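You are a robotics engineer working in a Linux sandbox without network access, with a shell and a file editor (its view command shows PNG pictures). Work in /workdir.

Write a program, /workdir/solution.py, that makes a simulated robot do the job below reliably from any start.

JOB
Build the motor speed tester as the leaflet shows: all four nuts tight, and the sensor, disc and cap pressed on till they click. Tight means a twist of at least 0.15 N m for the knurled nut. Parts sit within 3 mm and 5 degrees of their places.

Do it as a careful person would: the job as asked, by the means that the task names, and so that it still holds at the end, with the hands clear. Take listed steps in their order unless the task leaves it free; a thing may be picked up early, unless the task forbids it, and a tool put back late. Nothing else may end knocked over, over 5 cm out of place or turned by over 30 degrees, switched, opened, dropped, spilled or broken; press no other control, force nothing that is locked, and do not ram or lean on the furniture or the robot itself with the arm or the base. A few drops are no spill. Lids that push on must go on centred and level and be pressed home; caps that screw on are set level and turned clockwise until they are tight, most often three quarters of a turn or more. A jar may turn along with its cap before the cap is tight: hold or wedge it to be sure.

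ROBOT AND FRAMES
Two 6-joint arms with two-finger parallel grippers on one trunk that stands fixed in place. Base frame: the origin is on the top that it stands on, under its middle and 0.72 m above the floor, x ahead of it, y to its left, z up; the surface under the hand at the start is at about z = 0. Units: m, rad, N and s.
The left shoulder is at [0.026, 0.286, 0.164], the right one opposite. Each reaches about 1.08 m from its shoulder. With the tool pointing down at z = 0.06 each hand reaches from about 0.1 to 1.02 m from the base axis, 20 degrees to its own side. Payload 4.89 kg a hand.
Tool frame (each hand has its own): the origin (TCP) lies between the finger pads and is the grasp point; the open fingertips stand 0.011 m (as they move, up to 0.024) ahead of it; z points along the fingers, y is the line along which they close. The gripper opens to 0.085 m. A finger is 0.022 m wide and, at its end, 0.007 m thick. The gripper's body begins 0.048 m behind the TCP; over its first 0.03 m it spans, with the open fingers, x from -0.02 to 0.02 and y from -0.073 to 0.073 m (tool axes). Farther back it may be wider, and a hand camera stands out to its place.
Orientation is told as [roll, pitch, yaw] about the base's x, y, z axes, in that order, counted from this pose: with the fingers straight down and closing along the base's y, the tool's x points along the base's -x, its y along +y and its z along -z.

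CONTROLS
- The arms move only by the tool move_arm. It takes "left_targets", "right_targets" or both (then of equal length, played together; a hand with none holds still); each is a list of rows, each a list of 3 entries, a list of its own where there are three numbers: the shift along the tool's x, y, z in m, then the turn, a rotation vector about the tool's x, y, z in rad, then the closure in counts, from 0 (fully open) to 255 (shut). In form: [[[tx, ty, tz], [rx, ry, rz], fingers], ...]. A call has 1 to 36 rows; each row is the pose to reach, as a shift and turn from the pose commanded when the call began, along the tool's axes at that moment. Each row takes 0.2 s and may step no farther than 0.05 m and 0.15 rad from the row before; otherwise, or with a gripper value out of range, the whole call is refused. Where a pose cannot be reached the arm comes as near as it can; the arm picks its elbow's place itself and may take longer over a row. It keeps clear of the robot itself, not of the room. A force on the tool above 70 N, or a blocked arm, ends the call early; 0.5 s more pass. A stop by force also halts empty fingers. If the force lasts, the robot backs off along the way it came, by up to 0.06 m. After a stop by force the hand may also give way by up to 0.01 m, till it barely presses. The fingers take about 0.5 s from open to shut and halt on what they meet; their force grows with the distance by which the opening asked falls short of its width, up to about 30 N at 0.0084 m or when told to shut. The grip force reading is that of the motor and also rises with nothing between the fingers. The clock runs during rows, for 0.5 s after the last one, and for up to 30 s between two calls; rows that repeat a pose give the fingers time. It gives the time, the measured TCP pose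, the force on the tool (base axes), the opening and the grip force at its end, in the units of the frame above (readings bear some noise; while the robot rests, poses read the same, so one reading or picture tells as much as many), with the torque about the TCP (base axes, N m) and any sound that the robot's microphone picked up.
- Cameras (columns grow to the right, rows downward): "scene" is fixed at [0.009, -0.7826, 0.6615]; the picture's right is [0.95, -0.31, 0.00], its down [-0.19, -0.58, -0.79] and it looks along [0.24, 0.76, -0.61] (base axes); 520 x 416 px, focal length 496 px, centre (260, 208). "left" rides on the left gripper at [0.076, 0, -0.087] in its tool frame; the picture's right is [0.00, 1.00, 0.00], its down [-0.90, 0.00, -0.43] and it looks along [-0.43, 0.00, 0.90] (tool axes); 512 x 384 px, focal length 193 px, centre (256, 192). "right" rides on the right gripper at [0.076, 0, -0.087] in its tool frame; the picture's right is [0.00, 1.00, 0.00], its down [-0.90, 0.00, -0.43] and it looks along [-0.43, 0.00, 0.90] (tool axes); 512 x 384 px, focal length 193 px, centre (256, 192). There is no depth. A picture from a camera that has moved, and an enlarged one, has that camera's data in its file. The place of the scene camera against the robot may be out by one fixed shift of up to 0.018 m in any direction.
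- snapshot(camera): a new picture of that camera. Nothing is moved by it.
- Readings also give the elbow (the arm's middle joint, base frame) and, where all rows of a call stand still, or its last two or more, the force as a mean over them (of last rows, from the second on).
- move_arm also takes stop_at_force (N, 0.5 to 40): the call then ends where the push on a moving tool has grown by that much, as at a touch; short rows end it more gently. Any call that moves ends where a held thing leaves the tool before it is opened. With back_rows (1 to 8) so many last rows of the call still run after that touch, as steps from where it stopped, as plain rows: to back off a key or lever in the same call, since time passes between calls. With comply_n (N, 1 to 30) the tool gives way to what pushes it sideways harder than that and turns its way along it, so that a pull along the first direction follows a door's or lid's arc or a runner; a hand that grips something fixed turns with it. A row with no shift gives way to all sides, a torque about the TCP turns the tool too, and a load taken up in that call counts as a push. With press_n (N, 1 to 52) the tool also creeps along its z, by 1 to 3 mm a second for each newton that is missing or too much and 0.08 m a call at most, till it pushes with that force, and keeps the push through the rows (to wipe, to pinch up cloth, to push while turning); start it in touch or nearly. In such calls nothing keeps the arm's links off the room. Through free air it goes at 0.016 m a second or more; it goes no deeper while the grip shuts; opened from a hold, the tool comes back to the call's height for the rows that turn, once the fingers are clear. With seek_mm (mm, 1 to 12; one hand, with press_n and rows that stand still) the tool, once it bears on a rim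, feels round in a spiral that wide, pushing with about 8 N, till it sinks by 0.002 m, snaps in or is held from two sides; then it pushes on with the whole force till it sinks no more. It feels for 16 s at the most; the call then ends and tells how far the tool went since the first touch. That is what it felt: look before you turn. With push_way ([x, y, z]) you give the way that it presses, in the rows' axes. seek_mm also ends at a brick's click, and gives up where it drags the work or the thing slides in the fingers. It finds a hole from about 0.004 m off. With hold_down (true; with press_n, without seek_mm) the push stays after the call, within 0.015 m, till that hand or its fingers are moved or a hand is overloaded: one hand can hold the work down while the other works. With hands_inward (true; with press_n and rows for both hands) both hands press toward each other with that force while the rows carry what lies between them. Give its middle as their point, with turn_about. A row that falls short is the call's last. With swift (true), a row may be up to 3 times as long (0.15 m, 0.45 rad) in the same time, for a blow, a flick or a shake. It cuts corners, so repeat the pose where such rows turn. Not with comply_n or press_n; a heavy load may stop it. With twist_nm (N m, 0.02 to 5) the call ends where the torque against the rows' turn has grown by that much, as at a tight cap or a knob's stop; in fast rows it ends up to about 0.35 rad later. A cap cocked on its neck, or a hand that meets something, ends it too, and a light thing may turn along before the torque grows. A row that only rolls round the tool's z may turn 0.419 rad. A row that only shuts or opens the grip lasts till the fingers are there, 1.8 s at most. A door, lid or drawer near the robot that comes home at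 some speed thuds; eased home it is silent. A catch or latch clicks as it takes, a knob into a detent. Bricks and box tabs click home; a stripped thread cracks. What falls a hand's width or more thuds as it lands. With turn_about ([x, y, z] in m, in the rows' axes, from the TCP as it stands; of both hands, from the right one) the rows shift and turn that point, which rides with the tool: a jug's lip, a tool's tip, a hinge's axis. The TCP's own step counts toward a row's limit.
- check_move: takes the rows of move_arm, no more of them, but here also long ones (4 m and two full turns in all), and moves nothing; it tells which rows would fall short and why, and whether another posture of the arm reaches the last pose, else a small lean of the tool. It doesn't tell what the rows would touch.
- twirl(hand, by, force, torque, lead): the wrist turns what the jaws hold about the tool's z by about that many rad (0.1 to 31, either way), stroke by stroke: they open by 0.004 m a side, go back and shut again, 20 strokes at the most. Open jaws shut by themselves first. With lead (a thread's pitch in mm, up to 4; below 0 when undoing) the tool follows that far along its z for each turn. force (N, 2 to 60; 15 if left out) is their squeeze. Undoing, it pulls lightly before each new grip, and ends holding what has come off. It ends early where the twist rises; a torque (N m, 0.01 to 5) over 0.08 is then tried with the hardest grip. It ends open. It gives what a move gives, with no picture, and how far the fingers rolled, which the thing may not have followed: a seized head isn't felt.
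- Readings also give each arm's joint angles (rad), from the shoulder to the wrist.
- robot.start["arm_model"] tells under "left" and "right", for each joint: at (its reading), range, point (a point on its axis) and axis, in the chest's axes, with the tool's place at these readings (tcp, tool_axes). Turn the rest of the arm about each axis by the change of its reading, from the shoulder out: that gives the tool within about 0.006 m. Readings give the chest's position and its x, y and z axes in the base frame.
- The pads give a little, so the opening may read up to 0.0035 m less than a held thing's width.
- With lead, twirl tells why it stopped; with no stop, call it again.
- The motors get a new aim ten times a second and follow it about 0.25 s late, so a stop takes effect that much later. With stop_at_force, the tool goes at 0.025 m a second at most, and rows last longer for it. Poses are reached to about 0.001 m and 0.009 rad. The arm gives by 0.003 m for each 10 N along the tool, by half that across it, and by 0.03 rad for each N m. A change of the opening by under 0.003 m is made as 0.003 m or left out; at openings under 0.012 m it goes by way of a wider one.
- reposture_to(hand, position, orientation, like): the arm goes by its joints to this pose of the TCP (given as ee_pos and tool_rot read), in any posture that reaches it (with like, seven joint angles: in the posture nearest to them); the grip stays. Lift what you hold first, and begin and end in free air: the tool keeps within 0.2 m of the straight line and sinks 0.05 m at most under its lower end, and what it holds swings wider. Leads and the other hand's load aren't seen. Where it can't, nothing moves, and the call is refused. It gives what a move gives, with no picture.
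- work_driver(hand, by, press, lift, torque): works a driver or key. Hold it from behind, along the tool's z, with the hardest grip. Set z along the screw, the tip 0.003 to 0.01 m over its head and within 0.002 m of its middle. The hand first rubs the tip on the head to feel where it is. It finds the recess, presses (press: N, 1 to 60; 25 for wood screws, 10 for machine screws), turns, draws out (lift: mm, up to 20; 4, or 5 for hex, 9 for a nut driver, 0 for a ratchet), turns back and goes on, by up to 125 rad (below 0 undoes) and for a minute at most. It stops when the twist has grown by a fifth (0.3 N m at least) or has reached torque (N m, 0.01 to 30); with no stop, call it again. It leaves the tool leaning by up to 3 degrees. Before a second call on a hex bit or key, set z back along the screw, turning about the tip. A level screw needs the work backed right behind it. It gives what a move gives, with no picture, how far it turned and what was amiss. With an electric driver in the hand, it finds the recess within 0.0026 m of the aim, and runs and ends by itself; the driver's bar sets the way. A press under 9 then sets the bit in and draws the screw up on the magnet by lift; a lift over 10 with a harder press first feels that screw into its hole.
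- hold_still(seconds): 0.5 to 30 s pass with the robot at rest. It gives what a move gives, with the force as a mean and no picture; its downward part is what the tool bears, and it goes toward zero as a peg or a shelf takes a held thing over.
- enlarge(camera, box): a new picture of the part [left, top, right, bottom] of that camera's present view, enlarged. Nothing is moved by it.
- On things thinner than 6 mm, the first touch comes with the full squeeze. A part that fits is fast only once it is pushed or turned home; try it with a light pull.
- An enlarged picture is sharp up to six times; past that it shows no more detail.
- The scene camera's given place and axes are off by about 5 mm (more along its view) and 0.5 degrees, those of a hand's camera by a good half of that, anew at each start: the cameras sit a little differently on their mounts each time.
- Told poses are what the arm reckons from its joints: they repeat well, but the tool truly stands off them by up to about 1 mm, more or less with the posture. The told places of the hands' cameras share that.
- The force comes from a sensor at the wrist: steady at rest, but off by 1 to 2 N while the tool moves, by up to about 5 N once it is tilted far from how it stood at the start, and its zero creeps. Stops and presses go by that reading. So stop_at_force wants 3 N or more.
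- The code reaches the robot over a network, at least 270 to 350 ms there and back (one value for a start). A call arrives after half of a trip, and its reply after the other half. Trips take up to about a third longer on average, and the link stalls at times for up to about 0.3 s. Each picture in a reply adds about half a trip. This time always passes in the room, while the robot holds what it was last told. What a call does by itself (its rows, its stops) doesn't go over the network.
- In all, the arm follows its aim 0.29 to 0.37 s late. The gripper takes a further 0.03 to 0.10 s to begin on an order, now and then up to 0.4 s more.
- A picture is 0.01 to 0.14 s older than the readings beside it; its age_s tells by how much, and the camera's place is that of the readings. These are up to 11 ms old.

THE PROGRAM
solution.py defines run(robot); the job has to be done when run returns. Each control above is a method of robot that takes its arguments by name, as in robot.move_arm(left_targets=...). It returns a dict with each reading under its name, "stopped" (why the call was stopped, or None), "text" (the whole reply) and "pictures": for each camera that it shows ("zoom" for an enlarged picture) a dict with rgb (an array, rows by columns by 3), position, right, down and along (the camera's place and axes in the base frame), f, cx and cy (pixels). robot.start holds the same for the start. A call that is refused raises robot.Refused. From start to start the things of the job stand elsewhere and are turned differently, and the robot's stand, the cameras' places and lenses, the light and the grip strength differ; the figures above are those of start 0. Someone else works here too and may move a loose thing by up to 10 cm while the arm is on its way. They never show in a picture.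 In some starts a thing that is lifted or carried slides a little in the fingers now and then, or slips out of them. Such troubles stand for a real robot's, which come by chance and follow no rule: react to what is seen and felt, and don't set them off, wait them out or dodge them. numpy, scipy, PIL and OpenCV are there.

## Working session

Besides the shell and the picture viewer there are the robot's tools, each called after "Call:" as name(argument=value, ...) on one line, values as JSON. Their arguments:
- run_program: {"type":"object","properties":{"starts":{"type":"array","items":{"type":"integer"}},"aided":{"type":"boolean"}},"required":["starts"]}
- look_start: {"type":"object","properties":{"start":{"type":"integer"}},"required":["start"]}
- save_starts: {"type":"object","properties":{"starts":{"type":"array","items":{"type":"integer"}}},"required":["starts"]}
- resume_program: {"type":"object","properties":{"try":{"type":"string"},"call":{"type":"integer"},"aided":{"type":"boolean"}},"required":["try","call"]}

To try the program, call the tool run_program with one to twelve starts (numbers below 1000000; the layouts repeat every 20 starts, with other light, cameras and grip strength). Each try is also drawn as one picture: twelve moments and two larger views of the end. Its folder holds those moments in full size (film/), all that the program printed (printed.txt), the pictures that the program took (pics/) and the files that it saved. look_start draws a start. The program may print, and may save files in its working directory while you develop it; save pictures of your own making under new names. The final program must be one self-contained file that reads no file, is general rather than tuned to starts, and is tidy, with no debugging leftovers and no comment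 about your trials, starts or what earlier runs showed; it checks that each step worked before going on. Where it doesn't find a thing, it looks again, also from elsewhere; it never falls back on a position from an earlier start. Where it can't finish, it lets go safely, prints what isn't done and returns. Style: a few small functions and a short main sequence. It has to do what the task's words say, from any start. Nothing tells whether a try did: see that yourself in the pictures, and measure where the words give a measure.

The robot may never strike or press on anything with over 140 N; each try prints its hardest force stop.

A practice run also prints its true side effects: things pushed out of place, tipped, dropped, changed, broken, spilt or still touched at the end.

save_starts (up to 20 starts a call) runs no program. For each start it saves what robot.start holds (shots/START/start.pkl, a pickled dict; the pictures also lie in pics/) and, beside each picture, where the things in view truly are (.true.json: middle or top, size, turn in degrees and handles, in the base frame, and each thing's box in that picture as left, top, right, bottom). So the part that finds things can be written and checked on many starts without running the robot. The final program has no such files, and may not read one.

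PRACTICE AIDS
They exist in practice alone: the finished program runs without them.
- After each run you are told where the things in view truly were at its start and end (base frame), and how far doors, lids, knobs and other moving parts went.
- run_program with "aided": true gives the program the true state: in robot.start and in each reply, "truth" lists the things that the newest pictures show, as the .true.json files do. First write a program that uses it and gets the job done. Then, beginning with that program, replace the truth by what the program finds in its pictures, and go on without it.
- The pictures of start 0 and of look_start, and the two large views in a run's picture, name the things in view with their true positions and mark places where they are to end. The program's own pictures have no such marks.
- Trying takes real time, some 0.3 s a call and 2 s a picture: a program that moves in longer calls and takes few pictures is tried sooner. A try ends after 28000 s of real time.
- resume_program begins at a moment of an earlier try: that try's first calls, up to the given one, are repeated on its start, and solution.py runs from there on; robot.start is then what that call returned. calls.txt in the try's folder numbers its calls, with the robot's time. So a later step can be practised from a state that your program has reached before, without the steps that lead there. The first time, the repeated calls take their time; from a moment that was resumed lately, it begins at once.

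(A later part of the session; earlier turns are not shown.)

Call:
run_program(starts=[200,202,203,207,208,209,211,213,214,216], aided=true)

```text
start 200: the program crashed; ended at 453 s after 203 calls; force stops 0; side effects: none; picture: runs/031_start200/film.png
truly, at the start (base frame, m): steel base middle [0.167, 0.124, 0.06], turned 106.0 degrees; square post middle [0.356, 0.036, 0.053], turned -89.0 degrees; square post middle [0.4, 0.038, 0.053], turned -89.0 degrees; square post middle [0.357, -0.008, 0.053], turned -89.0 degrees; square post middle [0.401, -0.006, 0.053], turned -89.0 degrees; top plate middle [0.485, 0.184, 0.008], turned -5.0 degrees; test motor middle [0.377, -0.212, 0.059], turned 37.0 degrees; speed sensor middle [0.494, -0.361, 0.01], turned -110.0 degrees; striped disc middle [0.33, -0.347, 0.009], turned -29.0 degrees; knurled nut middle [0.353, 0.202, 0.007], turned 56.0 degrees; knurled nut middle [0.156, -0.156, 0.007], turned 149.0 degrees; knurled nut middle [0.203, -0.023, 0.007], turned -130.0 degrees; knurled nut middle [0.338, 0.149, 0.007], turned 88.0 degrees; fuse middle [0.491, -0.508, 0.016], turned -90.0 degrees; fuse middle [0.455, -0.508, 0.016], turned -90.0 degrees; fuse block middle [0.473, -0.508, 0.005], turned -90.0 degrees
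truly, at the end (base frame, m): steel base middle [0.167, 0.124, 0.06], turned 106.0 degrees; square post middle [0.165, 0.04, 0.059], turned -74.0 degrees; square post middle [0.121, 0.194, 0.059], turned -164.0 degrees; square post middle [0.212, 0.053, 0.059], turned -74.0 degrees; square post middle [0.168, 0.207, 0.059], turned -164.0 degrees; top plate middle [0.167, 0.124, 0.112], turned 106.0 degrees; test motor middle [0.377, -0.212, 0.059], turned 37.0 degrees; speed sensor middle [0.494, -0.361, 0.01], turned -110.0 degrees; striped disc middle [0.33, -0.347, 0.009], turned -29.0 degrees; shaft cap middle [0.226, -0.18, 0.01], turned 179.0 degrees; knurled nut middle [0.3, 0.226, 0.007], turned 57.0 degrees; knurled nut middle [0.156, -0.156, 0.007], turned 149.0 degrees; knurled nut middle [0.203, -0.023, 0.007], turned -130.0 degrees; knurled nut middle [0.195, 0.082, 0.021], turned 106.0 degrees; peg board middle [0.379, 0.015, 0.013], turned -88.0 degrees; plate rest middle [0.47, -0.1, 0.006], turned -90.0 degrees
Traceback (most recent call last):
  File "solution.py", line 1752, in run
    with suppress(_Stop): _run(_R[0])
                          ~~~~^^^^^^^
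  File "solution.py", line 1794, in _run
    if k: _drop(bench,step,dice,dice.uniform(-.006,.006),dice.uniform(-.004,.004),.135)
          ~~~~~^^^^^^^^^^^^^^^^^^^^^^^^^^^^^^^^^^^^^^^^^^^^^^^^^^^^^^^^^^^^^^^^^^^^^^^^
  File "solution.py", line 1785, in _drop
    _retry(bench,step,job)
    ~~~~~~^^^^^^^^^^^^^^^^
  File "solution.py", line 1776, in _retry
    get_ready(bench,step,mishaps); return job(mishaps) or True
                                          ~~~^^^^^^^^^
  File "solution.py", line 1781, in job
    if not bench.held: fetch(bench,step,False)
                       ~~~~~^^^^^^^^^^^^^^^^^^
  File "solution.py", line 1448, in fetch
    if easiest_seat(bench, step, grip.pose, grip.width) is not None:
       ~~~~~~~~~~~~^^^^^^^^^^^^^^^^^^^^^^^^^^^^^^^^^^^^
  File "solution.py", line 1436, in easiest_seat
    options = [(strain(bench, seat @ hand, width + 0.008), seat) for seat in seats(bench, step)]
                                                                             ~~~~~^^^^^^^^^^^^^
  File "solution.py", line 1421, in seats
    host = next(thing for thing in bench.tester if thing.shape is step.host)
StopIteration

start 202: the program crashed; ended at 402 s after 179 calls; force stops 0; side effects: none; picture: runs/031_start202/film.png
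truly, at the start (base frame, m): steel base middle [0.252, -0.086, 0.06], turned 129.0 degrees; square post middle [0.358, 0.12, 0.053], turned -53.0 degrees; square post middle [0.393, 0.146, 0.053], turned -53.0 degrees; square post middle [0.384, 0.085, 0.053], turned -53.0 degrees; square post middle [0.42, 0.111, 0.053], turned -53.0 degrees; top plate middle [0.47, -0.1, 0.02], turned -90.0 degrees; test motor middle [0.438, -0.333, 0.059], turned 170.0 degrees; speed sensor middle [0.31, -0.23, 0.01], turned -101.0 degrees; striped disc middle [0.288, -0.357, 0.009], turned 4.0 degrees; shaft cap middle [0.439, -0.402, 0.01], turned -180.0 degrees; knurled nut middle [0.209, 0.09, 0.007], turned 63.0 degrees; knurled nut middle [0.403, -0.064, 0.007], turned -166.0 degrees; knurled nut middle [0.498, 0.055, 0.007], turned -26.0 degrees; knurled nut middle [0.286, 0.25, 0.007], turned -65.0 degrees; control board leaflet middle [0.626, -0.69, 0.133], turned -90.0 degrees; speed tester leaflet middle [0.632, -0.086, 0.133], turned -92.0 degrees
truly, at the end (base frame, m): steel base middle [0.252, -0.086, 0.06], turned 129.0 degrees; square post middle [0.283, -0.164, 0.059], turned -51.0 degrees; square post middle [0.183, -0.039, 0.059], turned -141.0 degrees; square post middle [0.322, -0.132, 0.059], turned -51.0 degrees; square post middle [0.221, -0.008, 0.059], turned -141.0 degrees; top plate middle [0.253, -0.085, 0.112], turned -51.0 degrees; test motor middle [0.438, -0.333, 0.059], turned 170.0 degrees; speed sensor middle [0.31, -0.23, 0.01], turned -101.0 degrees; striped disc middle [0.288, -0.357, 0.009], turned 4.0 degrees; shaft cap middle [0.439, -0.402, 0.01], turned -180.0 degrees; knurled nut middle [0.224, -0.059, 0.021], turned 149.0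 degrees; knurled nut middle [0.374, -0.01, 0.007], turned -166.0 degrees; knurled nut middle [0.498, 0.055, 0.007], turned -26.0 degrees; relay middle [0.419, -0.462, 0.013], turned -90.0 degrees; fuse middle [0.491, -0.508, 0.016], turned -90.0 degrees; fuse middle [0.455, -0.508, 0.016], turned -90.0 degrees
Traceback (most recent call last):
  File "solution.py", line 1752, in run
    with suppress(_Stop): _run(_R[0])
                          ~~~~^^^^^^^
  File "solution.py", line 1794, in _run
    if k: _drop(bench,step,dice,dice.uniform(-.006,.006),dice.uniform(-.004,.004),.135)
          ~~~~~^^^^^^^^^^^^^^^^^^^^^^^^^^^^^^^^^^^^^^^^^^^^^^^^^^^^^^^^^^^^^^^^^^^^^^^^
  File "solution.py", line 1785, in _drop
    _retry(bench,step,job)
    ~~~~~~^^^^^^^^^^^^^^^^
  File "solution.py", line 1776, in _retry
    get_ready(bench,step,mishaps); return job(mishaps) or True
                                          ~~~^^^^^^^^^
  File "solution.py", line 1781, in job
    if not bench.held: fetch(bench,step,False)
                       ~~~~~^^^^^^^^^^^^^^^^^^
  File "solution.py", line 1448, in fetch
    if easiest_seat(bench, step, grip.pose, grip.width) is not None:
       ~~~~~~~~~~~~^^^^^^^^^^^^^^^^^^^^^^^^^^^^^^^^^^^^
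  File "solution.py", line 1436, in easiest_seat
    options = [(strain(bench, seat @ hand, width + 0.008), seat) for seat in seats(bench, step)]
                                                                             ~~~~~^^^^^^^^^^^^^
  File "solution.py", line 1421, in seats
    host = next(thing for thing in bench.tester if thing.shape is step.host)
StopIteration

start 203: the program crashed; ended at 503 s after 201 calls; force stops 0; side effects: none; picture: runs/031_start203/film.png
truly, at the start (base frame, m): steel base middle [0.219, -0.085, 0.06], turned -77.0 degrees; square post middle [0.373, -0.02, 0.053], turned -72.0 degrees; square post middle [0.414, -0.006, 0.053], turned -72.0 degrees; square post middle [0.386, -0.061, 0.053], turned -72.0 degrees; square post middle [0.428, -0.048, 0.053], turned -72.0 degrees; top plate middle [0.479, -0.197, 0.02], turned -90.0 degrees; test motor middle [0.363, -0.485, 0.059], turned -174.0 degrees; speed sensor middle [0.223, -0.48, 0.01], turned 178.0 degrees; striped disc middle [0.36, -0.352, 0.009], turned 49.0 degrees; shaft cap middle [0.491, -0.426, 0.01], turned 139.0 degrees; knurled nut middle [0.351, -0.191, 0.007], turned -63.0 degrees; knurled nut middle [0.294, -0.234, 0.007], turned -11.0 degrees; knurled nut middle [0.272, 0.093, 0.007], turned -161.0 degrees; knurled nut middle [0.463, 0.098, 0.007], turned 17.0 degrees; relay middle [0.419, -0.562, 0.013], turned -90.0 degrees; motor driver middle [0.367, -0.562, 0.012], turned -90.0 degrees
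truly, at the end (base frame, m): steel base middle [0.219, -0.085, 0.06], turned -77.0 degrees; square post middle [0.212, -0.169, 0.059], turned -77.0 degrees; square post middle [0.176, -0.014, 0.059], turned -167.0 degrees; square post middle [0.261, -0.157, 0.059], turned -77.0 degrees; square post middle [0.225, -0.001, 0.059], turned -167.0 degrees; top plate middle [0.219, -0.085, 0.112], turned -77.0 degrees; test motor middle [0.363, -0.485, 0.059], turned -174.0 degrees; speed sensor middle [0.223, -0.48, 0.01], turned 178.0 degrees; striped disc middle [0.36, -0.352, 0.009], turned 49.0 degrees; shaft cap middle [0.491, -0.426, 0.01], turned 139.0 degrees; knurled nut middle [0.351, -0.191, 0.007], turned -63.0 degrees; knurled nut middle [0.213, -0.129, 0.021], turned 44.0 degrees; knurled nut middle [0.226, 0.125, 0.007], turned 139.0 degrees; knurled nut middle [0.463, 0.098, 0.007], turned 17.0 degrees; fuse middle [0.491, -0.608, 0.016], turned -90.0 degrees; relay middle [0.419, -0.562, 0.013], turned -90.0 degrees
Traceback (most recent call last):
  File "solution.py", line 1752, in run
    with suppress(_Stop): _run(_R[0])
                          ~~~~^^^^^^^
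  File "solution.py", line 1794, in _run
    if k: _drop(bench,step,dice,dice.uniform(-.006,.006),dice.uniform(-.004,.004),.135)
          ~~~~~^^^^^^^^^^^^^^^^^^^^^^^^^^^^^^^^^^^^^^^^^^^^^^^^^^^^^^^^^^^^^^^^^^^^^^^^
  File "solution.py", line 1785, in _drop
    _retry(bench,step,job)
    ~~~~~~^^^^^^^^^^^^^^^^
  File "solution.py", line 1776, in _retry
    get_ready(bench,step,mishaps); return job(mishaps) or True
                                          ~~~^^^^^^^^^
  File "solution.py", line 1781, in job
    if not bench.held: fetch(bench,step,False)
                       ~~~~~^^^^^^^^^^^^^^^^^^
  File "solution.py", line 1448, in fetch
    if easiest_seat(bench, step, grip.pose, grip.width) is not None:
       ~~~~~~~~~~~~^^^^^^^^^^^^^^^^^^^^^^^^^^^^^^^^^^^^
  File "solution.py", line 1436, in easiest_seat
    options = [(strain(bench, seat @ hand, width + 0.008), seat) for seat in seats(bench, step)]
                                                                             ~~~~~^^^^^^^^^^^^^
  File "solution.py", line 1421, in seats
    host = next(thing for thing in bench.tester if thing.shape is step.host)
StopIteration

start 207: the program ran to its end; ended at 714 s after 284 calls; force stops 0; side effects: none; picture: runs/031_start207/film.png
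truly, at the start (base frame, m): steel base middle [0.362, -0.123, 0.06], turned -92.0 degrees; square post middle [0.336, 0.13, 0.053], turned -125.0 degrees; square post middle [0.373, 0.105, 0.053], turned -125.0 degrees; square post middle [0.311, 0.093, 0.053], turned -125.0 degrees; square post middle [0.348, 0.068, 0.053], turned -125.0 degrees; top plate middle [0.249, -0.072, 0.008], turned 89.0 degrees; test motor middle [0.594, -0.378, 0.059], turned -80.0 degrees; speed sensor middle [0.475, -0.204, 0.01], turned -121.0 degrees; striped disc middle [0.348, -0.334, 0.009], turned -97.0 degrees; shaft cap middle [0.203, -0.237, 0.01], turned 92.0 degrees; knurled nut middle [0.21, 0.067, 0.007], turned 176.0 degrees; knurled nut middle [0.473, 0.026, 0.007], turned 37.0 degrees; knurled nut middle [0.514, 0.17, 0.007], turned -8.0 degrees; knurled nut middle [0.207, 0.143, 0.007], turned -110.0 degrees; speed tester leaflet middle [0.619, -0.096, 0.133], turned -89.0 degrees; plate rest middle [0.47, -0.1, 0.006], turned -90.0 degrees
truly, at the end (base frame, m): steel base middle [0.362, -0.123, 0.06], turned -92.0 degrees; square post middle [0.339, -0.042, 0.059], turned -92.0 degrees; square post middle [0.39, -0.043, 0.059], turned -92.0 degrees; square post middle [0.335, -0.202, 0.059], turned 178.0 degrees; square post middle [0.384, -0.204, 0.059], turned 178.0 degrees; top plate middle [0.362, -0.123, 0.112], turned 88.0 degrees; test motor middle [0.594, -0.378, 0.059], turned -80.0 degrees; speed sensor middle [0.165, -0.04, 0.01], turned -120.0 degrees; striped disc middle [0.348, -0.334, 0.009], turned -97.0 degrees; shaft cap middle [0.203, -0.237, 0.01], turned 92.0 degrees; knurled nut middle [0.351, -0.169, 0.021], turned 1.0 degrees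; knurled nut middle [0.473, 0.026, 0.007], turned 37.0 degrees; knurled nut middle [0.514, 0.17, 0.007], turned -8.0 degrees; knurled nut middle [0.27, 0.155, 0.007], turned -109.0 degrees; peg board middle [0.342, 0.099, 0.013], turned -125.0 degrees; plate rest middle [0.47, -0.1, 0.006], turned -90.0 degrees

start 208: the program crashed; ended at 580 s after 236 calls; force stops 0; side effects: none; picture: runs/031_start208/film.png
truly, at the start (base frame, m): steel base middle [0.376, -0.126, 0.06], turned -88.0 degrees; square post middle [0.308, 0.11, 0.053], turned -83.0 degrees; square post middle [0.351, 0.115, 0.053], turned -83.0 degrees; square post middle [0.313, 0.066, 0.053], turned -83.0 degrees; square post middle [0.356, 0.071, 0.053], turned -83.0 degrees; top plate middle [0.194, -0.105, 0.008], turned 57.0 degrees; test motor middle [0.402, -0.321, 0.059], turned -174.0 degrees; speed sensor middle [0.487, -0.218, 0.01], turned -172.0 degrees; striped disc middle [0.221, -0.338, 0.009], turned 44.0 degrees; shaft cap middle [0.381, -0.388, 0.01], turned -141.0 degrees; knurled nut middle [0.414, 0.14, 0.007], turned -161.0 degrees; knurled nut middle [0.49, 0.146, 0.007], turned -82.0 degrees; knurled nut middle [0.321, 0.018, 0.007], turned -94.0 degrees; knurled nut middle [0.171, 0.038, 0.007], turned -109.0 degrees; relay middle [0.419, -0.462, 0.013], turned -90.0 degrees; motor driver middle [0.367, -0.462, 0.012], turned -90.0 degrees
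truly, at the end (base frame, m): steel base middle [0.376, -0.126, 0.06], turned -88.0 degrees; square post middle [0.354, -0.206, 0.059], turned -88.0 degrees; square post middle [0.349, -0.047, 0.059], turned -178.0 degrees; square post middle [0.403, -0.205, 0.059], turned -178.0 degrees; square post middle [0.399, -0.046, 0.059], turned -178.0 degrees; top plate middle [0.376, -0.126, 0.112], turned 92.0 degrees; test motor middle [0.402, -0.321, 0.059], turned -174.0 degrees; speed sensor middle [0.487, -0.218, 0.01], turned -172.0 degrees; striped disc middle [0.221, -0.338, 0.009], turned 44.0 degrees; shaft cap middle [0.381, -0.388, 0.01], turned -141.0 degrees; knurled nut middle [0.414, 0.14, 0.007], turned -161.0 degrees; knurled nut middle [0.285, -0.12, 0.007], turned -5.0 degrees; knurled nut middle [0.321, 0.018, 0.007], turned -94.0 degrees; knurled nut middle [0.171, 0.038, 0.007], turned -109.0 degrees; relay middle [0.419, -0.462, 0.013], turned -90.0 degrees; motor driver middle [0.367, -0.462, 0.012], turned -90.0 degrees
Traceback (most recent call last):
  File "solution.py", line 1752, in run
    with suppress(_Stop): _run(_R[0])
                          ~~~~^^^^^^^
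  File "solution.py", line 1794, in _run
    if k: _drop(bench,step,dice,dice.uniform(-.006,.006),dice.uniform(-.004,.004),.135)
          ~~~~~^^^^^^^^^^^^^^^^^^^^^^^^^^^^^^^^^^^^^^^^^^^^^^^^^^^^^^^^^^^^^^^^^^^^^^^^
  File "solution.py", line 1785, in _drop
    _retry(bench,step,job)
    ~~~~~~^^^^^^^^^^^^^^^^
  File "solution.py", line 1776, in _retry
    get_ready(bench,step,mishaps); return job(mishaps) or True
                                          ~~~^^^^^^^^^
  File "solution.py", line 1781, in job
    if not bench.held: fetch(bench,step,False)
                       ~~~~~^^^^^^^^^^^^^^^^^^
  File "solution.py", line 1448, in fetch
    if easiest_seat(bench, step, grip.pose, grip.width) is not None:
       ~~~~~~~~~~~~^^^^^^^^^^^^^^^^^^^^^^^^^^^^^^^^^^^^
  File "solution.py", line 1436, in easiest_seat
    options = [(strain(bench, seat @ hand, width + 0.008), seat) for seat in seats(bench, step)]
                                                                             ~~~~~^^^^^^^^^^^^^
  File "solution.py", line 1421, in seats
    host = next(thing for thing in bench.tester if thing.shape is step.host)
StopIteration

start 209: the program crashed; ended at 592 s after 260 calls; force stops 0; side effects: none; picture: runs/031_start209/film.png
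truly, at the start (base frame, m): steel base middle [0.351, -0.13, 0.06], turned -74.0 degrees; square post middle [0.396, 0.112, 0.053], turned -58.0 degrees; square post middle [0.434, 0.135, 0.053], turned -58.0 degrees; square post middle [0.42, 0.075, 0.053], turned -58.0 degrees; square post middle [0.457, 0.098, 0.053], turned -58.0 degrees; top plate middle [0.418, 0.248, 0.008], turned 172.0 degrees; test motor middle [0.522, -0.387, 0.059], turned -129.0 degrees; speed sensor middle [0.437, -0.293, 0.01], turned 171.0 degrees; striped disc middle [0.267, -0.381, 0.009], turned 169.0 degrees; shaft cap middle [0.166, -0.276, 0.01], turned 20.0 degrees; knurled nut middle [0.224, -0.01, 0.007], turned -174.0 degrees; knurled nut middle [0.332, 0.076, 0.007], turned 119.0 degrees; knurled nut middle [0.476, 0.192, 0.007], turned 65.0 degrees; knurled nut middle [0.226, -0.165, 0.007], turned 91.0 degrees; speed tester leaflet middle [0.626, -0.106, 0.133], turned -87.0 degrees; peg board middle [0.427, 0.105, 0.013], turned -58.0 degrees
truly, at the end (base frame, m): steel base middle [0.351, -0.13, 0.06], turned -74.0 degrees; square post middle [0.349, -0.214, 0.059], turned -75.0 degrees; square post middle [0.305, -0.06, 0.059], turned -164.0 degrees; square post middle [0.396, -0.201, 0.059], turned -164.0 degrees; square post middle [0.353, -0.046, 0.059], turned -164.0 degrees; top plate middle [0.351, -0.13, 0.112], turned -74.0 degrees; test motor middle [0.522, -0.387, 0.059], turned -129.0 degrees; speed sensor middle [0.437, -0.293, 0.01], turned 171.0 degrees; striped disc middle [0.267, -0.381, 0.009], turned 169.0 degrees; shaft cap middle [0.226, -0.185, 0.01], turned 110.0 degrees; knurled nut middle [0.224, -0.01, 0.007], turned -174.0 degrees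; knurled nut middle [0.332, 0.076, 0.007], turned 119.0 degrees; knurled nut middle [0.476, 0.192, 0.007], turned 65.0 degrees; plate rest middle [0.47, -0.1, 0.006], turned -90.0 degrees; motor driver middle [0.315, -0.462, 0.012], turned -90.0 degrees; peg board middle [0.427, 0.105, 0.013], turned -58.0 degrees
Traceback (most recent call last):
  File "solution.py", line 1752, in run
    with suppress(_Stop): _run(_R[0])
                          ~~~~^^^^^^^
  File "solution.py", line 1794, in _run
    if k: _drop(bench,step,dice,dice.uniform(-.006,.006),dice.uniform(-.004,.004),.135)
          ~~~~~^^^^^^^^^^^^^^^^^^^^^^^^^^^^^^^^^^^^^^^^^^^^^^^^^^^^^^^^^^^^^^^^^^^^^^^^
  File "solution.py", line 1785, in _drop
    _retry(bench,step,job)
    ~~~~~~^^^^^^^^^^^^^^^^
  File "solution.py", line 1776, in _retry
    get_ready(bench,step,mishaps); return job(mishaps) or True
                                          ~~~^^^^^^^^^
  File "solution.py", line 1781, in job
    if not bench.held: fetch(bench,step,False)
                       ~~~~~^^^^^^^^^^^^^^^^^^
  File "solution.py", line 1448, in fetch
    if easiest_seat(bench, step, grip.pose, grip.width) is not None:
       ~~~~~~~~~~~~^^^^^^^^^^^^^^^^^^^^^^^^^^^^^^^^^^^^
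  File "solution.py", line 1436, in easiest_seat
    options = [(strain(bench, seat @ hand, width + 0.008), seat) for seat in seats(bench, step)]
                                                                             ~~~~~^^^^^^^^^^^^^
  File "solution.py", line 1421, in seats
    host = next(thing for thing in bench.tester if thing.shape is step.host)
StopIteration

start 211: the program ran to its end; ended at 452 s after 199 calls; force stops 0; side effects: none; picture: runs/031_start211/film.png
truly, at the start (base frame, m): steel base middle [0.19, -0.117, 0.06], turned -2.0 degrees; square post middle [0.413, 0.107, 0.053], turned -90.0 degrees; square post middle [0.457, 0.107, 0.053], turned -90.0 degrees; square post middle [0.413, 0.063, 0.053], turned -90.0 degrees; square post middle [0.457, 0.063, 0.053], turned -90.0 degrees; top plate middle [0.411, -0.071, 0.015], turned 81.0 degrees; test motor middle [0.477, -0.27, 0.059], turned 11.0 degrees; speed sensor middle [0.367, -0.287, 0.01], turned 68.0 degrees; striped disc middle [0.266, -0.27, 0.009], turned -10.0 degrees; shaft cap middle [0.564, -0.368, 0.01], turned -116.0 degrees; knurled nut middle [0.175, 0.206, 0.007], turned -109.0 degrees; knurled nut middle [0.292, -0.014, 0.007], turned -35.0 degrees; knurled nut middle [0.312, 0.177, 0.007], turned -31.0 degrees; knurled nut middle [0.225, 0.014, 0.007], turned 149.0 degrees; speed tester leaflet middle [0.633, -0.085, 0.133], turned -89.0 degrees; fuse middle [0.491, -0.508, 0.016], turned -90.0 degrees
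truly, at the end (base frame, m): steel base middle [0.19, -0.121, 0.06], turned -4.0 degrees; square post middle [0.268, -0.152, 0.059], turned -4.0 degrees; square post middle [0.108, -0.14, 0.059], turned -94.0 degrees; square post middle [0.271, -0.102, 0.059], turned -3.0 degrees; square post middle [0.113, -0.09, 0.059], turned -95.0 degrees; top plate middle [0.19, -0.12, 0.112], turned -4.0 degrees; test motor middle [0.477, -0.27, 0.059], turned 11.0 degrees; speed sensor middle [0.367, -0.287, 0.01], turned 68.0 degrees; striped disc middle [0.266, -0.27, 0.009], turned -10.0 degrees; shaft cap middle [0.564, -0.368, 0.01], turned -116.0 degrees; knurled nut middle [0.175, 0.206, 0.007], turned -109.0 degrees; knurled nut middle [0.292, -0.014, 0.007], turned -35.0 degrees; knurled nut middle [0.312, 0.177, 0.007], turned -31.0 degrees; knurled nut middle [0.183, -0.113, 0.021], turned -125.0 degrees; plate rest middle [0.445, -0.059, 0.006], turned -71.0 degrees; peg board middle [0.434, 0.085, 0.013], turned -90.0 degrees

start 213: the program crashed; ended at 617 s after 262 calls; force stops 0; side effects: none; picture: runs/031_start213/film.png
truly, at the start (base frame, m): steel base middle [0.328, -0.113, 0.06], turned -108.0 degrees; square post middle [0.428, 0.092, 0.053], turned -82.0 degrees; square post middle [0.471, 0.099, 0.053], turned -82.0 degrees; square post middle [0.434, 0.049, 0.053], turned -82.0 degrees; square post middle [0.478, 0.055, 0.053], turned -82.0 degrees; top plate middle [0.458, -0.113, 0.02], turned -94.0 degrees; test motor middle [0.478, -0.255, 0.059], turned -2.0 degrees; speed sensor middle [0.538, -0.374, 0.01], turned -138.0 degrees; striped disc middle [0.337, -0.336, 0.009], turned 129.0 degrees;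 shaft cap middle [0.457, -0.394, 0.01], turned -158.0 degrees; knurled nut middle [0.398, 0.177, 0.007], turned 7.0 degrees; knurled nut middle [0.301, 0.062, 0.007], turned -118.0 degrees; knurled nut middle [0.291, 0.115, 0.007], turned 25.0 degrees; knurled nut middle [0.34, 0.176, 0.007], turned 11.0 degrees; speed tester leaflet middle [0.626, -0.1, 0.133], turned -90.0 degrees; peg board middle [0.453, 0.074, 0.013], turned -82.0 degrees
truly, at the end (base frame, m): steel base middle [0.328, -0.114, 0.06], turned -109.0 degrees; square post middle [0.378, -0.046, 0.059], turned -109.0 degrees; square post middle [0.331, -0.031, 0.059], turned 162.0 degrees; square post middle [0.326, -0.198, 0.059], turned -109.0 degrees; square post middle [0.28, -0.182, 0.059], turned 161.0 degrees; top plate middle [0.329, -0.114, 0.112], turned -108.0 degrees; test motor middle [0.478, -0.255, 0.059], turned -2.0 degrees; speed sensor middle [0.538, -0.374, 0.01], turned -138.0 degrees; striped disc middle [0.337, -0.336, 0.009], turned 129.0 degrees; shaft cap middle [0.457, -0.394, 0.01], turned -158.0 degrees; knurled nut middle [0.398, 0.177, 0.007], turned 7.0 degrees; knurled nut middle [0.301, 0.062, 0.007], turned -118.0 degrees; knurled nut middle [0.405, -0.215, 0.007], turned 136.0 degrees; knurled nut middle [0.34, 0.176, 0.007], turned 11.0 degrees; fuse middle [0.491, -0.508, 0.016], turned -90.0 degrees; relay middle [0.419, -0.462, 0.013], turned -90.0 degrees
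Traceback (most recent call last):
  File "solution.py", line 1752, in run
    with suppress(_Stop): _run(_R[0])
                          ~~~~^^^^^^^
  File "solution.py", line 1794, in _run
    if k: _drop(bench,step,dice,dice.uniform(-.006,.006),dice.uniform(-.004,.004),.135)
          ~~~~~^^^^^^^^^^^^^^^^^^^^^^^^^^^^^^^^^^^^^^^^^^^^^^^^^^^^^^^^^^^^^^^^^^^^^^^^
  File "solution.py", line 1785, in _drop
    _retry(bench,step,job)
    ~~~~~~^^^^^^^^^^^^^^^^
  File "solution.py", line 1776, in _retry
    get_ready(bench,step,mishaps); return job(mishaps) or True
                                          ~~~^^^^^^^^^
  File "solution.py", line 1781, in job
    if not bench.held: fetch(bench,step,False)
                       ~~~~~^^^^^^^^^^^^^^^^^^
  File "solution.py", line 1448, in fetch
    if easiest_seat(bench, step, grip.pose, grip.width) is not None:
       ~~~~~~~~~~~~^^^^^^^^^^^^^^^^^^^^^^^^^^^^^^^^^^^^
  File "solution.py", line 1436, in easiest_seat
    options = [(strain(bench, seat @ hand, width + 0.008), seat) for seat in seats(bench, step)]
                                                                             ~~~~~^^^^^^^^^^^^^
  File "solution.py", line 1421, in seats
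    host = next(thing for thing in bench.tester if thing.shape is step.host)
StopIteration

start 214: the program ran to its end; ended at 1404 s after 463 calls; force stops 0; side effects: none; picture: runs/031_start214/film.png
truly, at the start (base frame, m): steel base middle [0.353, 0.487, 0.06], turned 87.0 degrees; square post middle [0.394, 0.741, 0.053], turned -109.0 degrees; square post middle [0.435, 0.727, 0.053], turned -109.0 degrees; square post middle [0.379, 0.7, 0.053], turned -109.0 degrees; square post middle [0.421, 0.685, 0.053], turned -109.0 degrees; top plate middle [0.465, 0.516, 0.02], turned -87.0 degrees; test motor middle [0.31, 0.202, 0.059], turned 175.0 degrees; speed sensor middle [0.13, 0.311, 0.01], turned -84.0 degrees; striped disc middle [0.284, 0.302, 0.009], turned -98.0 degrees; shaft cap middle [0.377, 0.237, 0.01], turned -87.0 degrees; knurled nut middle [0.243, 0.487, 0.007], turned 48.0 degrees; knurled nut middle [0.327, 0.732, 0.007], turned 62.0 degrees; knurled nut middle [0.568, 0.807, 0.007], turned 62.0 degrees; knurled nut middle [0.211, 0.555, 0.007], turned 33.0 degrees; control board leaflet middle [0.626, -0.09, 0.133], turned -90.0 degrees; orange banana plug middle [0.279, 0.935, 0.006], turned -90.0 degrees
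truly, at the end (base frame, m): steel base middle [0.352, 0.487, 0.06], turned 87.0 degrees; square post middle [0.332, 0.568, 0.059], turned -94.0 degrees; square post middle [0.381, 0.565, 0.059], turned -94.0 degrees; square post middle [0.322, 0.408, 0.059], turned 177.0 degrees; square post middle [0.372, 0.406, 0.059], turned 177.0 degrees; top plate middle [0.352, 0.486, 0.112], turned -93.0 degrees; speed sensor middle [0.251, 0.438, 0.01], turned -157.0 degrees; striped disc middle [0.284, 0.302, 0.009], turned -98.0 degrees; knurled nut middle [0.243, 0.487, 0.007], turned 48.0 degrees; knurled nut middle [0.568, 0.807, 0.007], turned 62.0 degrees; knurled nut middle [0.27, 0.626, 0.007], turned 92.0 degrees; control board leaflet middle [0.626, -0.09, 0.133], turned -90.0 degrees; radio module middle [0.253, -0.06, 0.01], turned -90.0 degrees; relay middle [0.367, 0.084, 0.013], turned -90.0 degrees; push-on knob middle [0.253, -0.12, 0.009], turned -90.0 degrees; display module middle [0.253, 0.01, 0.01], turned -90.0 degrees

start 216: the program crashed; ended at 537 s after 223 calls; force stops 0; side effects: none; picture: runs/031_start216/film.png
truly, at the start (base frame, m): steel base middle [0.228, -0.086, 0.06], turned 72.0 degrees; square post middle [0.303, 0.116, 0.053], turned -102.0 degrees; square post middle [0.346, 0.107, 0.053], turned -102.0 degrees; square post middle [0.294, 0.073, 0.053], turned -102.0 degrees; square post middle [0.337, 0.064, 0.053], turned -102.0 degrees; top plate middle [0.365, -0.1, 0.02], turned -86.0 degrees; test motor middle [0.374, -0.403, 0.059], turned 120.0 degrees; speed sensor middle [0.529, -0.33, 0.01], turned -68.0 degrees; striped disc middle [0.274, -0.286, 0.009], turned -167.0 degrees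; shaft cap middle [0.157, -0.243, 0.01], turned -32.0 degrees; knurled nut middle [0.104, -0.022, 0.007], turned -65.0 degrees; knurled nut middle [0.334, 0.196, 0.007], turned 72.0 degrees; knurled nut middle [0.085, -0.103, 0.007], turned 72.0 degrees; knurled nut middle [0.144, 0.076, 0.007], turned -140.0 degrees; speed tester leaflet middle [0.534, -0.068, 0.133], turned -90.0 degrees; control board leaflet middle [0.526, -0.69, 0.133], turned -90.0 degrees
truly, at the end (base frame, m): steel base middle [0.228, -0.086, 0.06], turned 72.0 degrees; square post middle [0.229, -0.003, 0.059], turned -108.0 degrees; square post middle [0.277, -0.018, 0.059], turned -108.0 degrees; square post middle [0.18, -0.154, 0.059], turned 162.0 degrees; square post middle [0.228, -0.17, 0.059], turned 163.0 degrees; top plate middle [0.229, -0.086, 0.112], turned -108.0 degrees; test motor middle [0.374, -0.403, 0.059], turned 120.0 degrees; speed sensor middle [0.529, -0.33, 0.01], turned -68.0 degrees; striped disc middle [0.274, -0.286, 0.009], turned -167.0 degrees; shaft cap middle [0.361, -0.23, 0.01], turned -122.0 degrees; knurled nut middle [0.223, -0.124, 0.021], turned -84.0 degrees; knurled nut middle [0.391, 0.22, 0.007], turned 41.0 degrees; knurled nut middle [0.085, -0.103, 0.007], turned 72.0 degrees; knurled nut middle [0.144, 0.076, 0.007], turned -140.0 degrees; speed tester leaflet middle [0.534, -0.068, 0.133], turned -90.0 degrees; plate rest middle [0.365, -0.1, 0.006], turned -86.0 degrees
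Traceback (most recent call last):
  File "solution.py", line 1752, in run
    with suppress(_Stop): _run(_R[0])
                          ~~~~^^^^^^^
  File "solution.py", line 1794, in _run
    if k: _drop(bench,step,dice,dice.uniform(-.006,.006),dice.uniform(-.004,.004),.135)
          ~~~~~^^^^^^^^^^^^^^^^^^^^^^^^^^^^^^^^^^^^^^^^^^^^^^^^^^^^^^^^^^^^^^^^^^^^^^^^
  File "solution.py", line 1785, in _drop
    _retry(bench,step,job)
    ~~~~~~^^^^^^^^^^^^^^^^
  File "solution.py", line 1776, in _retry
    get_ready(bench,step,mishaps); return job(mishaps) or True
                                          ~~~^^^^^^^^^
  File "solution.py", line 1781, in job
    if not bench.held: fetch(bench,step,False)
                       ~~~~~^^^^^^^^^^^^^^^^^^
  File "solution.py", line 1448, in fetch
    if easiest_seat(bench, step, grip.pose, grip.width) is not None:
       ~~~~~~~~~~~~^^^^^^^^^^^^^^^^^^^^^^^^^^^^^^^^^^^^
  File "solution.py", line 1436, in easiest_seat
    options = [(strain(bench, seat @ hand, width + 0.008), seat) for seat in seats(bench, step)]
                                                                             ~~~~~^^^^^^^^^^^^^
  File "solution.py", line 1421, in seats
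    host = next(thing for thing in bench.tester if thing.shape is step.host)
StopIteration
```

```bash
cd /workdir; for r in runs/031_*; do echo "== $r"; grep -E "DROPPED|LANDED|GOT|LOST|ERR|RECOG|PUT" $r/log.txt | sed 's/np.float64//g' | cut -c1-230; done
```

```text
== runs/031_start200
## PUT <cap [225.7, -179.8, 0.0] yaw-89.9 tilt0.0 s0.00>
## RECOG 48 nut [338.0, 149.0] <nut [338.2, 148.8, 0.0] yaw0.0 tilt0.0 s0.99> [('UP', 1.0), ('NUT_OVER', 1.0), ('NUT_OVER', 1.0)]
## DROPPED nut -0.04625091386458812 -0.01676770651525436 0.02
## LANDED nut [([-48.0, -16.0, 21.0], 0)]
## RECOG 181 nut [226.0, 145.0] None [('NUT_LEANING', 0.67), ('NUT_OVER', 0.66), ('NUT_LEANING', 0.53)]
## RECOG 183 nut [242.0, 87.0] None [('NUT_LEANING', 0.52), ('NUT_LEANING', 0.48), ('UP', 0.41)]
## RECOG 189 nut [424.0, 173.0] <nut [353.4, 201.4, 0.0] yaw0.0 tilt0.0 s0.99> [('UP', 1.0), ('UP', 1.0), ('UP', 0.99)]
## GOT nut <nut [353.4, 201.4, 0.0] yaw0.0 tilt0.0 s0.99> [([-48.0, -16.0, 21.0], 0)]
## PUT <nut [300.2, 225.0, 0.0] yaw0.1 tilt0.0 s0.00>
== runs/031_start202
## DROPPED nut 0.03982209978754098 0.006251235076015899 0.02
## LANDED nut [([39.0, 6.0, 21.0], 0), ([-76.0, -131.0, 7.0], 0)]
## RECOG 159 nut [282.0, -10.0] None [('UP', 0.0), ('UP', 0.0), ('NUT_LEANING', 0.0)]
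## RECOG 165 nut [482.0, -40.0] <nut [403.7, -64.6, 0.0] yaw0.0 tilt0.0 s1.00> [('UP', 1.0), ('UP', 1.0), ('UP', 1.0)]
## GOT nut <nut [403.7, -64.6, 0.0] yaw0.0 tilt0.0 s1.00> [([39.0, 6.0, 21.0], 0), ([-76.0, -131.0, 92.0], 1)]
## PUT <nut [374.9, -10.2, 0.0] yaw-0.0 tilt0.0 s0.00>
== runs/031_start203
## DROPPED nut -0.04017886594092271 0.01383499437529227 0.02
## LANDED nut [([-133.0, -105.0, 7.0], 0), ([-40.0, 15.0, 21.0], 0)]
## RECOG 157 nut [488.0, -136.0] None []
## RECOG 163 nut [488.0, -256.0] None [('NUT_LEANING', 0.54), ('NUT_LEANING', 0.54), ('NUT_LEANING', 0.54)]
## RECOG 165 nut [207.0, -37.0] None [('NUT_OVER', 0.5), ('UP', 0.4), ('NUT_OVER', 0.0)]
## RECOG 167 nut [231.0, -134.0] None []
## RECOG 173 nut [207.0, -89.0] <nut [213.1, -130.2, 15.1] yaw0.0 tilt0.0 s0.96> [('NUT_OVER', 1.0), ('NUT_OVER', 0.97), ('UP', 0.96)]
## RECOG 179 nut [231.0, -83.0] <nut [213.7, -130.0, 13.2] yaw0.0 tilt0.0 s0.94> [('NUT_OVER', 1.0), ('UP', 0.94), ('NUT_OVER', 0.79)]
## RECOG 187 nut [272.0, 92.0] <nut [271.9, 92.8, 0.0] yaw0.0 tilt0.0 s0.81> [('UP', 0.81), ('UP', 0.81), ('UP', 0.81)]
## GOT nut <nut [271.9, 92.8, 0.0] yaw0.0 tilt0.0 s0.81> [([-133.0, -105.0, 7.0], 0), ([-40.0, 15.0, 21.0], 0)]
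## PUT <nut [225.2, 125.3, 0.0] yaw-59.7 tilt0.0 s0.00>
== runs/031_start207
## DROPPED nut -0.04903534068038295 0.013734431759456048 0.032
## LANDED nut [([-48.0, 9.0, 21.0], 0)]
## RECOG 157 nut [359.0, -172.0] None [('NUT_LEANING', 0.27), ('NUT_LEANING', 0.0)]
## RECOG 159 nut [364.0, -72.0] None [('NUT_OVER', 0.5), ('NUT_OVER', 0.42), ('UP', 0.42)]
## RECOG 165 nut [374.0, -122.0] <nut [350.4, -168.1, 13.7] yaw0.0 tilt0.0 s0.96> [('UP', 0.96), ('NUT_OVER', 0.94), ('NUT_OVER', 0.94)]
## RECOG 171 nut [350.0, -121.0] <nut [350.8, -168.5, 12.6] yaw0.0 tilt0.0 s0.91> [('NUT_OVER', 1.0), ('UP', 0.91), ('NUT_OVER', 0.79)]
## GOT nut <nut [206.9, 144.3, 0.0] yaw0.0 tilt0.0 s1.00> [([-48.0, 9.0, 21.0], 0)]
## PUT <nut [270.4, 155.2, 0.0] yaw-0.0 tilt0.0 s0.00>
## DROPPED sensor -0.0004218174898113179 0.00011388664539607567 0.135
## LANDED sensor [([-1.0, 2.0, 24.0], 0)]
## RECOG 214 sensor [324.0, 60.0] None []
## RECOG 216 sensor [274.0, 148.0] None []
## RECOG 218 sensor [588.0, -348.0] None []
## RECOG 220 sensor [430.0, -466.0] None [('UP', 0.73)]
## RECOG 222 sensor [359.0, -172.0] None [('UP', 0.36), ('UP', 0.35), ('UP', 0.0)]
## RECOG 224 sensor [364.0, -72.0] None [('SENSOR_DOWN', 0.38), ('UP', 0.36), ('UP', 0.36)]
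## RECOG 230 sensor [374.0, -122.0] <sensor [360.3, -121.6, 14.0] yaw-92.7 tilt0.0 s0.90> [('UP', 0.9), ('UP', 0.89), ('UP', 0.89)]
## PUT <sensor [270.2, -114.9, 0.0] yaw-150.0 tilt0.0 s0.00>
## ERR sensor the sensor is no longer there
## LANDED sensor [([55.0, 136.0, 10.0], 0)]
## RECOG 269 sensor [240.0, -62.0] <sensor [228.2, -60.8, 0.0] yaw30.7 tilt0.0 s0.92> [('UP', 1.0), ('UP', 1.0), ('UP', 0.92)]
## GOT sensor <sensor [228.2, -60.8, 0.0] yaw30.7 tilt0.0 s0.92> [([56.0, 135.0, 95.0], 1)]
## PUT <sensor [165.1, -39.5, 0.0] yaw59.8 tilt0.0 s0.00>
== runs/031_start208
## DROPPED nut 0.005485079808412806 -0.003307523622840914 0.02
## LANDED nut [([6.0, -3.0, 21.0], 0), ([145.0, 51.0, 7.0], 0)]
## RECOG 157 nut [460.0, -185.0] None [('NUT_LEANING', 0.62)]
## RECOG 159 nut [170.0, -163.0] None []
## RECOG 161 nut [377.0, -175.0] None [('NUT_LEANING', 0.5), ('NUT_DOWN', 0.5), ('UP', 0.48)]
## RECOG 163 nut [374.0, -75.0] None [('NUT_LEANING', 0.53), ('NUT_DOWN', 0.51), ('NUT_OVER', 0.5)]
## RECOG 169 nut [388.0, -124.0] <nut [377.1, -118.9, 13.3] yaw0.0 tilt0.0 s0.99> [('NUT_OVER', 1.0), ('UP', 0.99), ('UP', 0.83)]
## ERR nut the part slipped out of the fingers
## LANDED nut [([8.0, 9.0, 21.0], 0), ([145.0, 51.0, 7.0], 0)]
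## RECOG 194 nut [170.0, -163.0] None []
## RECOG 196 nut [462.0, -181.0] None [('NUT_LEANING', 0.29)]
## RECOG 198 nut [598.0, -333.0] None []
## RECOG 200 nut [377.0, -175.0] None [('NUT_OVER', 0.51), ('NUT_LEANING', 0.48), ('NUT_LEANING', 0.44)]
## RECOG 202 nut [374.0, -75.0] None [('NUT_LEANING', 0.5), ('NUT_OVER', 0.48), ('NUT_DOWN', 0.42)]
## RECOG 208 nut [388.0, -124.0] <nut [366.1, -117.5, 14.4] yaw0.0 tilt0.0 s0.97> [('NUT_OVER', 1.0), ('UP', 0.97), ('NUT_OVER', 0.86)]
## PUT <nut [285.2, -120.3, 0.0] yaw-59.8 tilt0.0 s0.00>
## GOT nut <nut [285.2, -120.7, 0.0] yaw-59.8 tilt0.0 s1.00> [([7.0, 90.0, 92.0], 1), ([145.0, 51.0, 7.0], 0)]
## PUT <nut [284.6, -120.0, 0.0] yaw-59.9 tilt0.0 s0.00>
== runs/031_start209
## DROPPED nut -0.02340367371397303 -0.027530618728238983 0.032
## ERR top plate the part slipped out of the fingers
## ERR top plate the top plate does not sit well in the fingers
## RECOG 170 top plate [424.0, -473.0] None [('UP', 0.27)]
## RECOG 172 top plate [582.0, -351.0] None [('UP', 0.37)]
## RECOG 174 top plate [560.0, -449.0] None [('UP', 0.29)]
## RECOG 176 top plate [364.0, -178.0] None []
## RECOG 178 top plate [337.0, -82.0] None []
## LANDED nut [([149.0, 89.0, 7.0], 0), ([-22.0, -22.0, 21.0], 0)]
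## RECOG 218 nut [430.0, -183.0] <nut [376.4, -144.6, 13.5] yaw0.0 tilt0.0 s0.99> [('UP', 0.99), ('UP', 0.85), ('NUT_OVER', 0.75)]
## PUT <nut [404.8, -4.9, 0.0] yaw30.1 tilt0.0 s0.00>
## GOT nut <nut [404.1, -4.5, 0.0] yaw30.1 tilt0.0 s1.00> [([149.0, 89.0, 7.0], 0), ([106.0, -87.0, 92.0], 0)]
## PUT <nut [405.5, -4.8, 0.0] yaw30.1 tilt0.0 s0.00>
## PUT <cap [225.2, -185.0, 0.0] yaw89.9 tilt0.0 s0.00>
== runs/031_start211
## DROPPED nut 0.005637255237813402 -0.006906215626791352 0.02
## ERR top plate the top plate does not sit true
## ERR top plate the top plate does not sit true
## ERR top plate the top plate does not sit true
## LOST top plate
== runs/031_start213
## DROPPED nut 0.0027170115129292807 -0.002697047020578335 0.032
## ERR post the part slipped out of the fingers
## RECOG 93 post [598.0, 139.0] None [('POST_DOWN', 0.63), ('UP', 0.57), ('POST_DOWN', 0.57)]
## RECOG 95 post [312.0, -162.0] None [('POST_DOWN', 1.0), ('UP', 0.98), ('UP', 0.63)]
## RECOG 97 post [342.0, -66.0] None [('POST_DOWN', 0.74), ('POST_DOWN', 0.44), ('POST_DOWN', 0.44)]
## RECOG 107 post [433.0, 48.0] <post [476.3, 55.1, 7.4] yaw8.2 tilt0.0 s0.88> [('UP', 1.0), ('UP', 1.0), ('UP', 0.88)]
## LANDED nut [([3.0, -2.0, 21.0], 0)]
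## RECOG 206 nut [406.0, -75.0] None []
## RECOG 208 nut [382.0, -167.0] None [('NUT_LEANING', 0.0), ('NUT_LEANING', 0.0)]
## RECOG 210 nut [470.0, -55.0] None []
## RECOG 212 nut [458.0, -171.0] None []
## RECOG 214 nut [492.0, 91.0] None []
## RECOG 224 nut [500.0, -277.0] None [('UP', 0.65), ('NUT_LEANING', 0.65), ('NUT_LEANING', 0.62)]
## RECOG 226 nut [343.0, -67.0] None [('NUT_DOWN', 0.57), ('NUT_LEANING', 0.52), ('NUT_DOWN', 0.52)]
## RECOG 228 nut [312.0, -161.0] None [('NUT_LEANING', 0.47), ('NUT_OVER', 0.35), ('NUT_LEANING', 0.31)]
## RECOG 234 nut [316.0, -110.0] <nut [329.0, -112.4, 13.4] yaw0.0 tilt0.0 s0.96> [('NUT_OVER', 1.0), ('UP', 0.96), ('UP', 0.94)]
## PUT <nut [405.4, -214.9, 0.0] yaw89.9 tilt0.0 s0.00>
## GOT nut <nut [404.0, -214.8, 0.0] yaw89.9 tilt0.0 s1.00> [([-73.0, -104.0, 91.0], 1)]
## PUT <nut [405.1, -215.1, 0.0] yaw89.8 tilt0.0 s0.00>
== runs/031_start214
## PUT <sensor [150.6, 145.1, 0.0] yaw150.3 tilt0.0 s0.00>
## DROPPED nut 0.017940364335832196 -0.00756837400263357 0.032
## LANDED nut [([-3.0, 108.0, 7.0], 0), ([21.0, -5.0, 21.0], 0), ([63.0, 143.0, 7.0], 0)]
## RECOG 179 nut [470.0, 575.0] None []
## RECOG 185 nut [474.0, 457.0] None [('NUT_DOWN', 0.67), ('UP', 0.58), ('UP', 0.56)]
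## RECOG 187 nut [152.0, 149.0] None []
## RECOG 189 nut [354.0, 536.0] None [('NUT_LEANING', 0.48), ('NUT_LEANING', 0.33), ('NUT_OVER', 0.31)]
## RECOG 191 nut [348.0, 436.0] None [('NUT_LEANING', 0.54), ('UP', 0.46), ('NUT_OVER', 0.19)]
## RECOG 197 nut [339.0, 486.0] <NUT_OVER [356.5, 505.3, 15.9] yaw0.0 tilt0.0 s0.78> [('NUT_OVER', 1.0), ('UP', 0.93), ('NUT_LEANING', 0.86)]
## RECOG 203 nut [363.0, 485.0] <NUT_OVER [355.6, 505.0, 13.6] yaw0.0 tilt0.0 s0.67> [('NUT_LEANING', 1.0), ('NUT_OVER', 1.0), ('NUT_LEANING', 0.93)]
## PUT <nut [270.6, 625.2, 0.0] yaw59.9 tilt0.0 s0.00>
## GOT nut <nut [269.4, 624.8, 0.0] yaw59.9 tilt0.0 s0.96> [([-3.0, 108.0, 7.0], 0), ([21.0, -5.0, 21.0], 0), ([137.0, 87.0, 92.0], 0)]
## PUT <nut [270.0, 625.1, 0.0] yaw60.3 tilt0.0 s0.00>
## DROPPED sensor 0.004397365758399019 -0.0023880390670283054 0.135
## LANDED sensor [([-52.0, 98.0, 10.0], 180)]
## RECOG 264 sensor [260.0, 443.0] <SENSOR_OVER [249.9, 437.4, 0.0] yaw22.7 tilt0.0 s0.75> [('SENSOR_OVER', 0.92), ('SENSOR_OVER', 0.92), ('UP', 0.76)]
## RECOG 266 sensor [472.0, 459.0] None []
## RECOG 268 sensor [460.0, 575.0] None []
## RECOG 270 sensor [274.0, 629.0] None []
## RECOG 272 sensor [596.0, 733.0] None []
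## RECOG 274 sensor [354.0, 536.0] None []
## RECOG 276 sensor [348.0, 436.0] None [('UP', 0.39), ('UP', 0.35), ('UP', 0.16)]
## RECOG 278 sensor [339.0, 486.0] None []
## RECOG 280 sensor [363.0, 485.0] None []
## RECOG 288 sensor [250.0, 437.0] <SENSOR_OVER [249.9, 437.3, 0.0] yaw-157.1 tilt0.0 s0.91> [('SENSOR_OVER', 0.91), ('SENSOR_OVER', 0.9), ('SENSOR_OVER', 0.9)]
## RECOG 296 sensor [250.0, 437.0] <SENSOR_OVER [250.0, 437.3, 0.0] yaw22.9 tilt0.0 s0.93> [('SENSOR_OVER', 0.93), ('SENSOR_OVER', 0.93), ('SENSOR_OVER', 0.93)]
## RECOG 308 sensor [440.0, 9.0] None [('UP', 0.93), ('SENSOR_LEANING', 0.78), ('SENSOR_ON_END', 0.78)]
## ERR sensor no sensor is to be seen within reach
## LANDED sensor [([-52.0, 98.0, 10.0], 180)]
## RECOG 326 sensor [474.0, 459.0] None []
## RECOG 332 sensor [260.0, 441.0] <SENSOR_OVER [249.9, 437.1, 0.0] yaw22.9 tilt0.0 s0.89> [('SENSOR_OVER', 0.95), ('SENSOR_OVER', 0.95), ('SENSOR_OVER', 0.89)]
## RECOG 334 sensor [470.0, 575.0] None []
## RECOG 336 sensor [276.0, 629.0] None []
## RECOG 338 sensor [588.0, 733.0] None []
## RECOG 340 sensor [353.0, 536.0] None []
## RECOG 342 sensor [348.0, 436.0] None [('UP', 0.38), ('UP', 0.38)]
## RECOG 344 sensor [339.0, 486.0] None []
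## RECOG 346 sensor [363.0, 485.0] None [('UP', 0.39)]
## RECOG 354 sensor [250.0, 437.0] <SENSOR_OVER [249.9, 436.9, 0.0] yaw22.9 tilt0.0 s0.76> [('SENSOR_OVER', 0.87), ('SENSOR_OVER', 0.87), ('UP', 0.76)]
## RECOG 362 sensor [250.0, 437.0] <SENSOR_OVER [249.9, 437.2, 0.0] yaw22.8 tilt0.0 s0.89> [('SENSOR_OVER', 0.89), ('SENSOR_OVER', 0.89), ('SENSOR_OVER', 0.89)]
## RECOG 370 sensor [440.0, 11.0] None [('UP', 0.92), ('UP', 0.86), ('SENSOR_ON_END', 0.86)]
## ERR sensor no sensor is to be seen within reach
## LANDED sensor [([-52.0, 98.0, 10.0], 180)]
## RECOG 388 sensor [334.0, 203.0] None []
## RECOG 390 sensor [474.0, 457.0] None []
## RECOG 396 sensor [258.0, 441.0] <SENSOR_OVER [249.8, 437.3, 0.0] yaw-157.4 tilt0.0 s0.79> [('SENSOR_OVER', 0.89), ('SENSOR_OVER', 0.89), ('SENSOR_OVER', 0.79)]
## RECOG 398 sensor [470.0, 575.0] None []
## RECOG 400 sensor [274.0, 629.0] None []
## RECOG 402 sensor [354.0, 536.0] None [('UP', 0.05), ('UP', 0.0)]
## RECOG 404 sensor [348.0, 436.0] None [('UP', 0.39), ('UP', 0.34), ('UP', 0.32)]
## RECOG 406 sensor [339.0, 487.0] None []
## RECOG 408 sensor [363.0, 485.0] None []
## RECOG 416 sensor [250.0, 437.0] <SENSOR_OVER [250.0, 437.0, 0.0] yaw-157.2 tilt0.0 s0.91> [('SENSOR_OVER', 0.91), ('SENSOR_OVER', 0.91), ('SENSOR_OVER', 0.91)]
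## RECOG 424 sensor [250.0, 437.0] <SENSOR_OVER [250.0, 437.3, 0.0] yaw22.8 tilt0.0 s0.82> [('SENSOR_OVER', 0.87), ('SENSOR_OVER', 0.87), ('SENSOR_OVER', 0.82)]
## RECOG 436 sensor [440.0, 11.0] None [('UP', 0.91), ('UP', 0.91), ('SENSOR_ON_END', 0.85)]
## RECOG 460 sensor [440.0, -33.0] None [('UP', 0.84), ('UP', 0.84), ('UP', 0.84)]
## ERR sensor no sensor is to be seen within reach
## LOST sensor
== runs/031_start216
## PUT <nut [165.1, 10.8, 0.0] yaw-149.9 tilt0.0 s0.00>
## DROPPED nut -0.03764821143314502 -0.006445603315064247 0.02
## LANDED nut [([-38.0, -6.0, 21.0], 0), ([-60.0, 131.0, 7.0], 0), ([128.0, 130.0, 7.0], 0)]
## RECOG 173 nut [366.0, -41.0] None [('UP', 0.4)]
## RECOG 175 nut [370.0, -161.0] None []
## RECOG 177 nut [244.0, -38.0] None [('UP', 0.0), ('NUT_OVER', 0.0), ('NUT_OVER', 0.0)]
## RECOG 179 nut [214.0, -133.0] None [('NUT_OVER', 0.24)]
## RECOG 181 nut [218.0, -82.0] None [('NUT_LEANING', 0.67), ('UP', 0.66), ('NUT_LEANING', 0.52)]
## RECOG 187 nut [240.0, -89.0] <nut [223.7, -123.9, 14.6] yaw0.0 tilt0.0 s0.95> [('NUT_OVER', 1.0), ('UP', 0.95), ('NUT_OVER', 0.86)]
## RECOG 195 nut [334.0, 195.0] <nut [334.7, 196.0, 0.0] yaw0.0 tilt0.0 s0.91> [('UP', 0.91), ('UP', 0.88), ('UP', 0.88)]
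## GOT nut <nut [334.7, 196.0, 0.0] yaw0.0 tilt0.0 s0.91> [([-38.0, -6.0, 21.0], 0), ([-60.0, 131.0, 7.0], 0), ([128.0, 130.0, 7.0], 0)]
## PUT <nut [390.5, 219.8, 0.0] yaw-30.2 tilt0.0 s0.00>
## PUT <cap [360.4, -229.7, 0.0] yaw-90.0 tilt0.0 s0.00>
```

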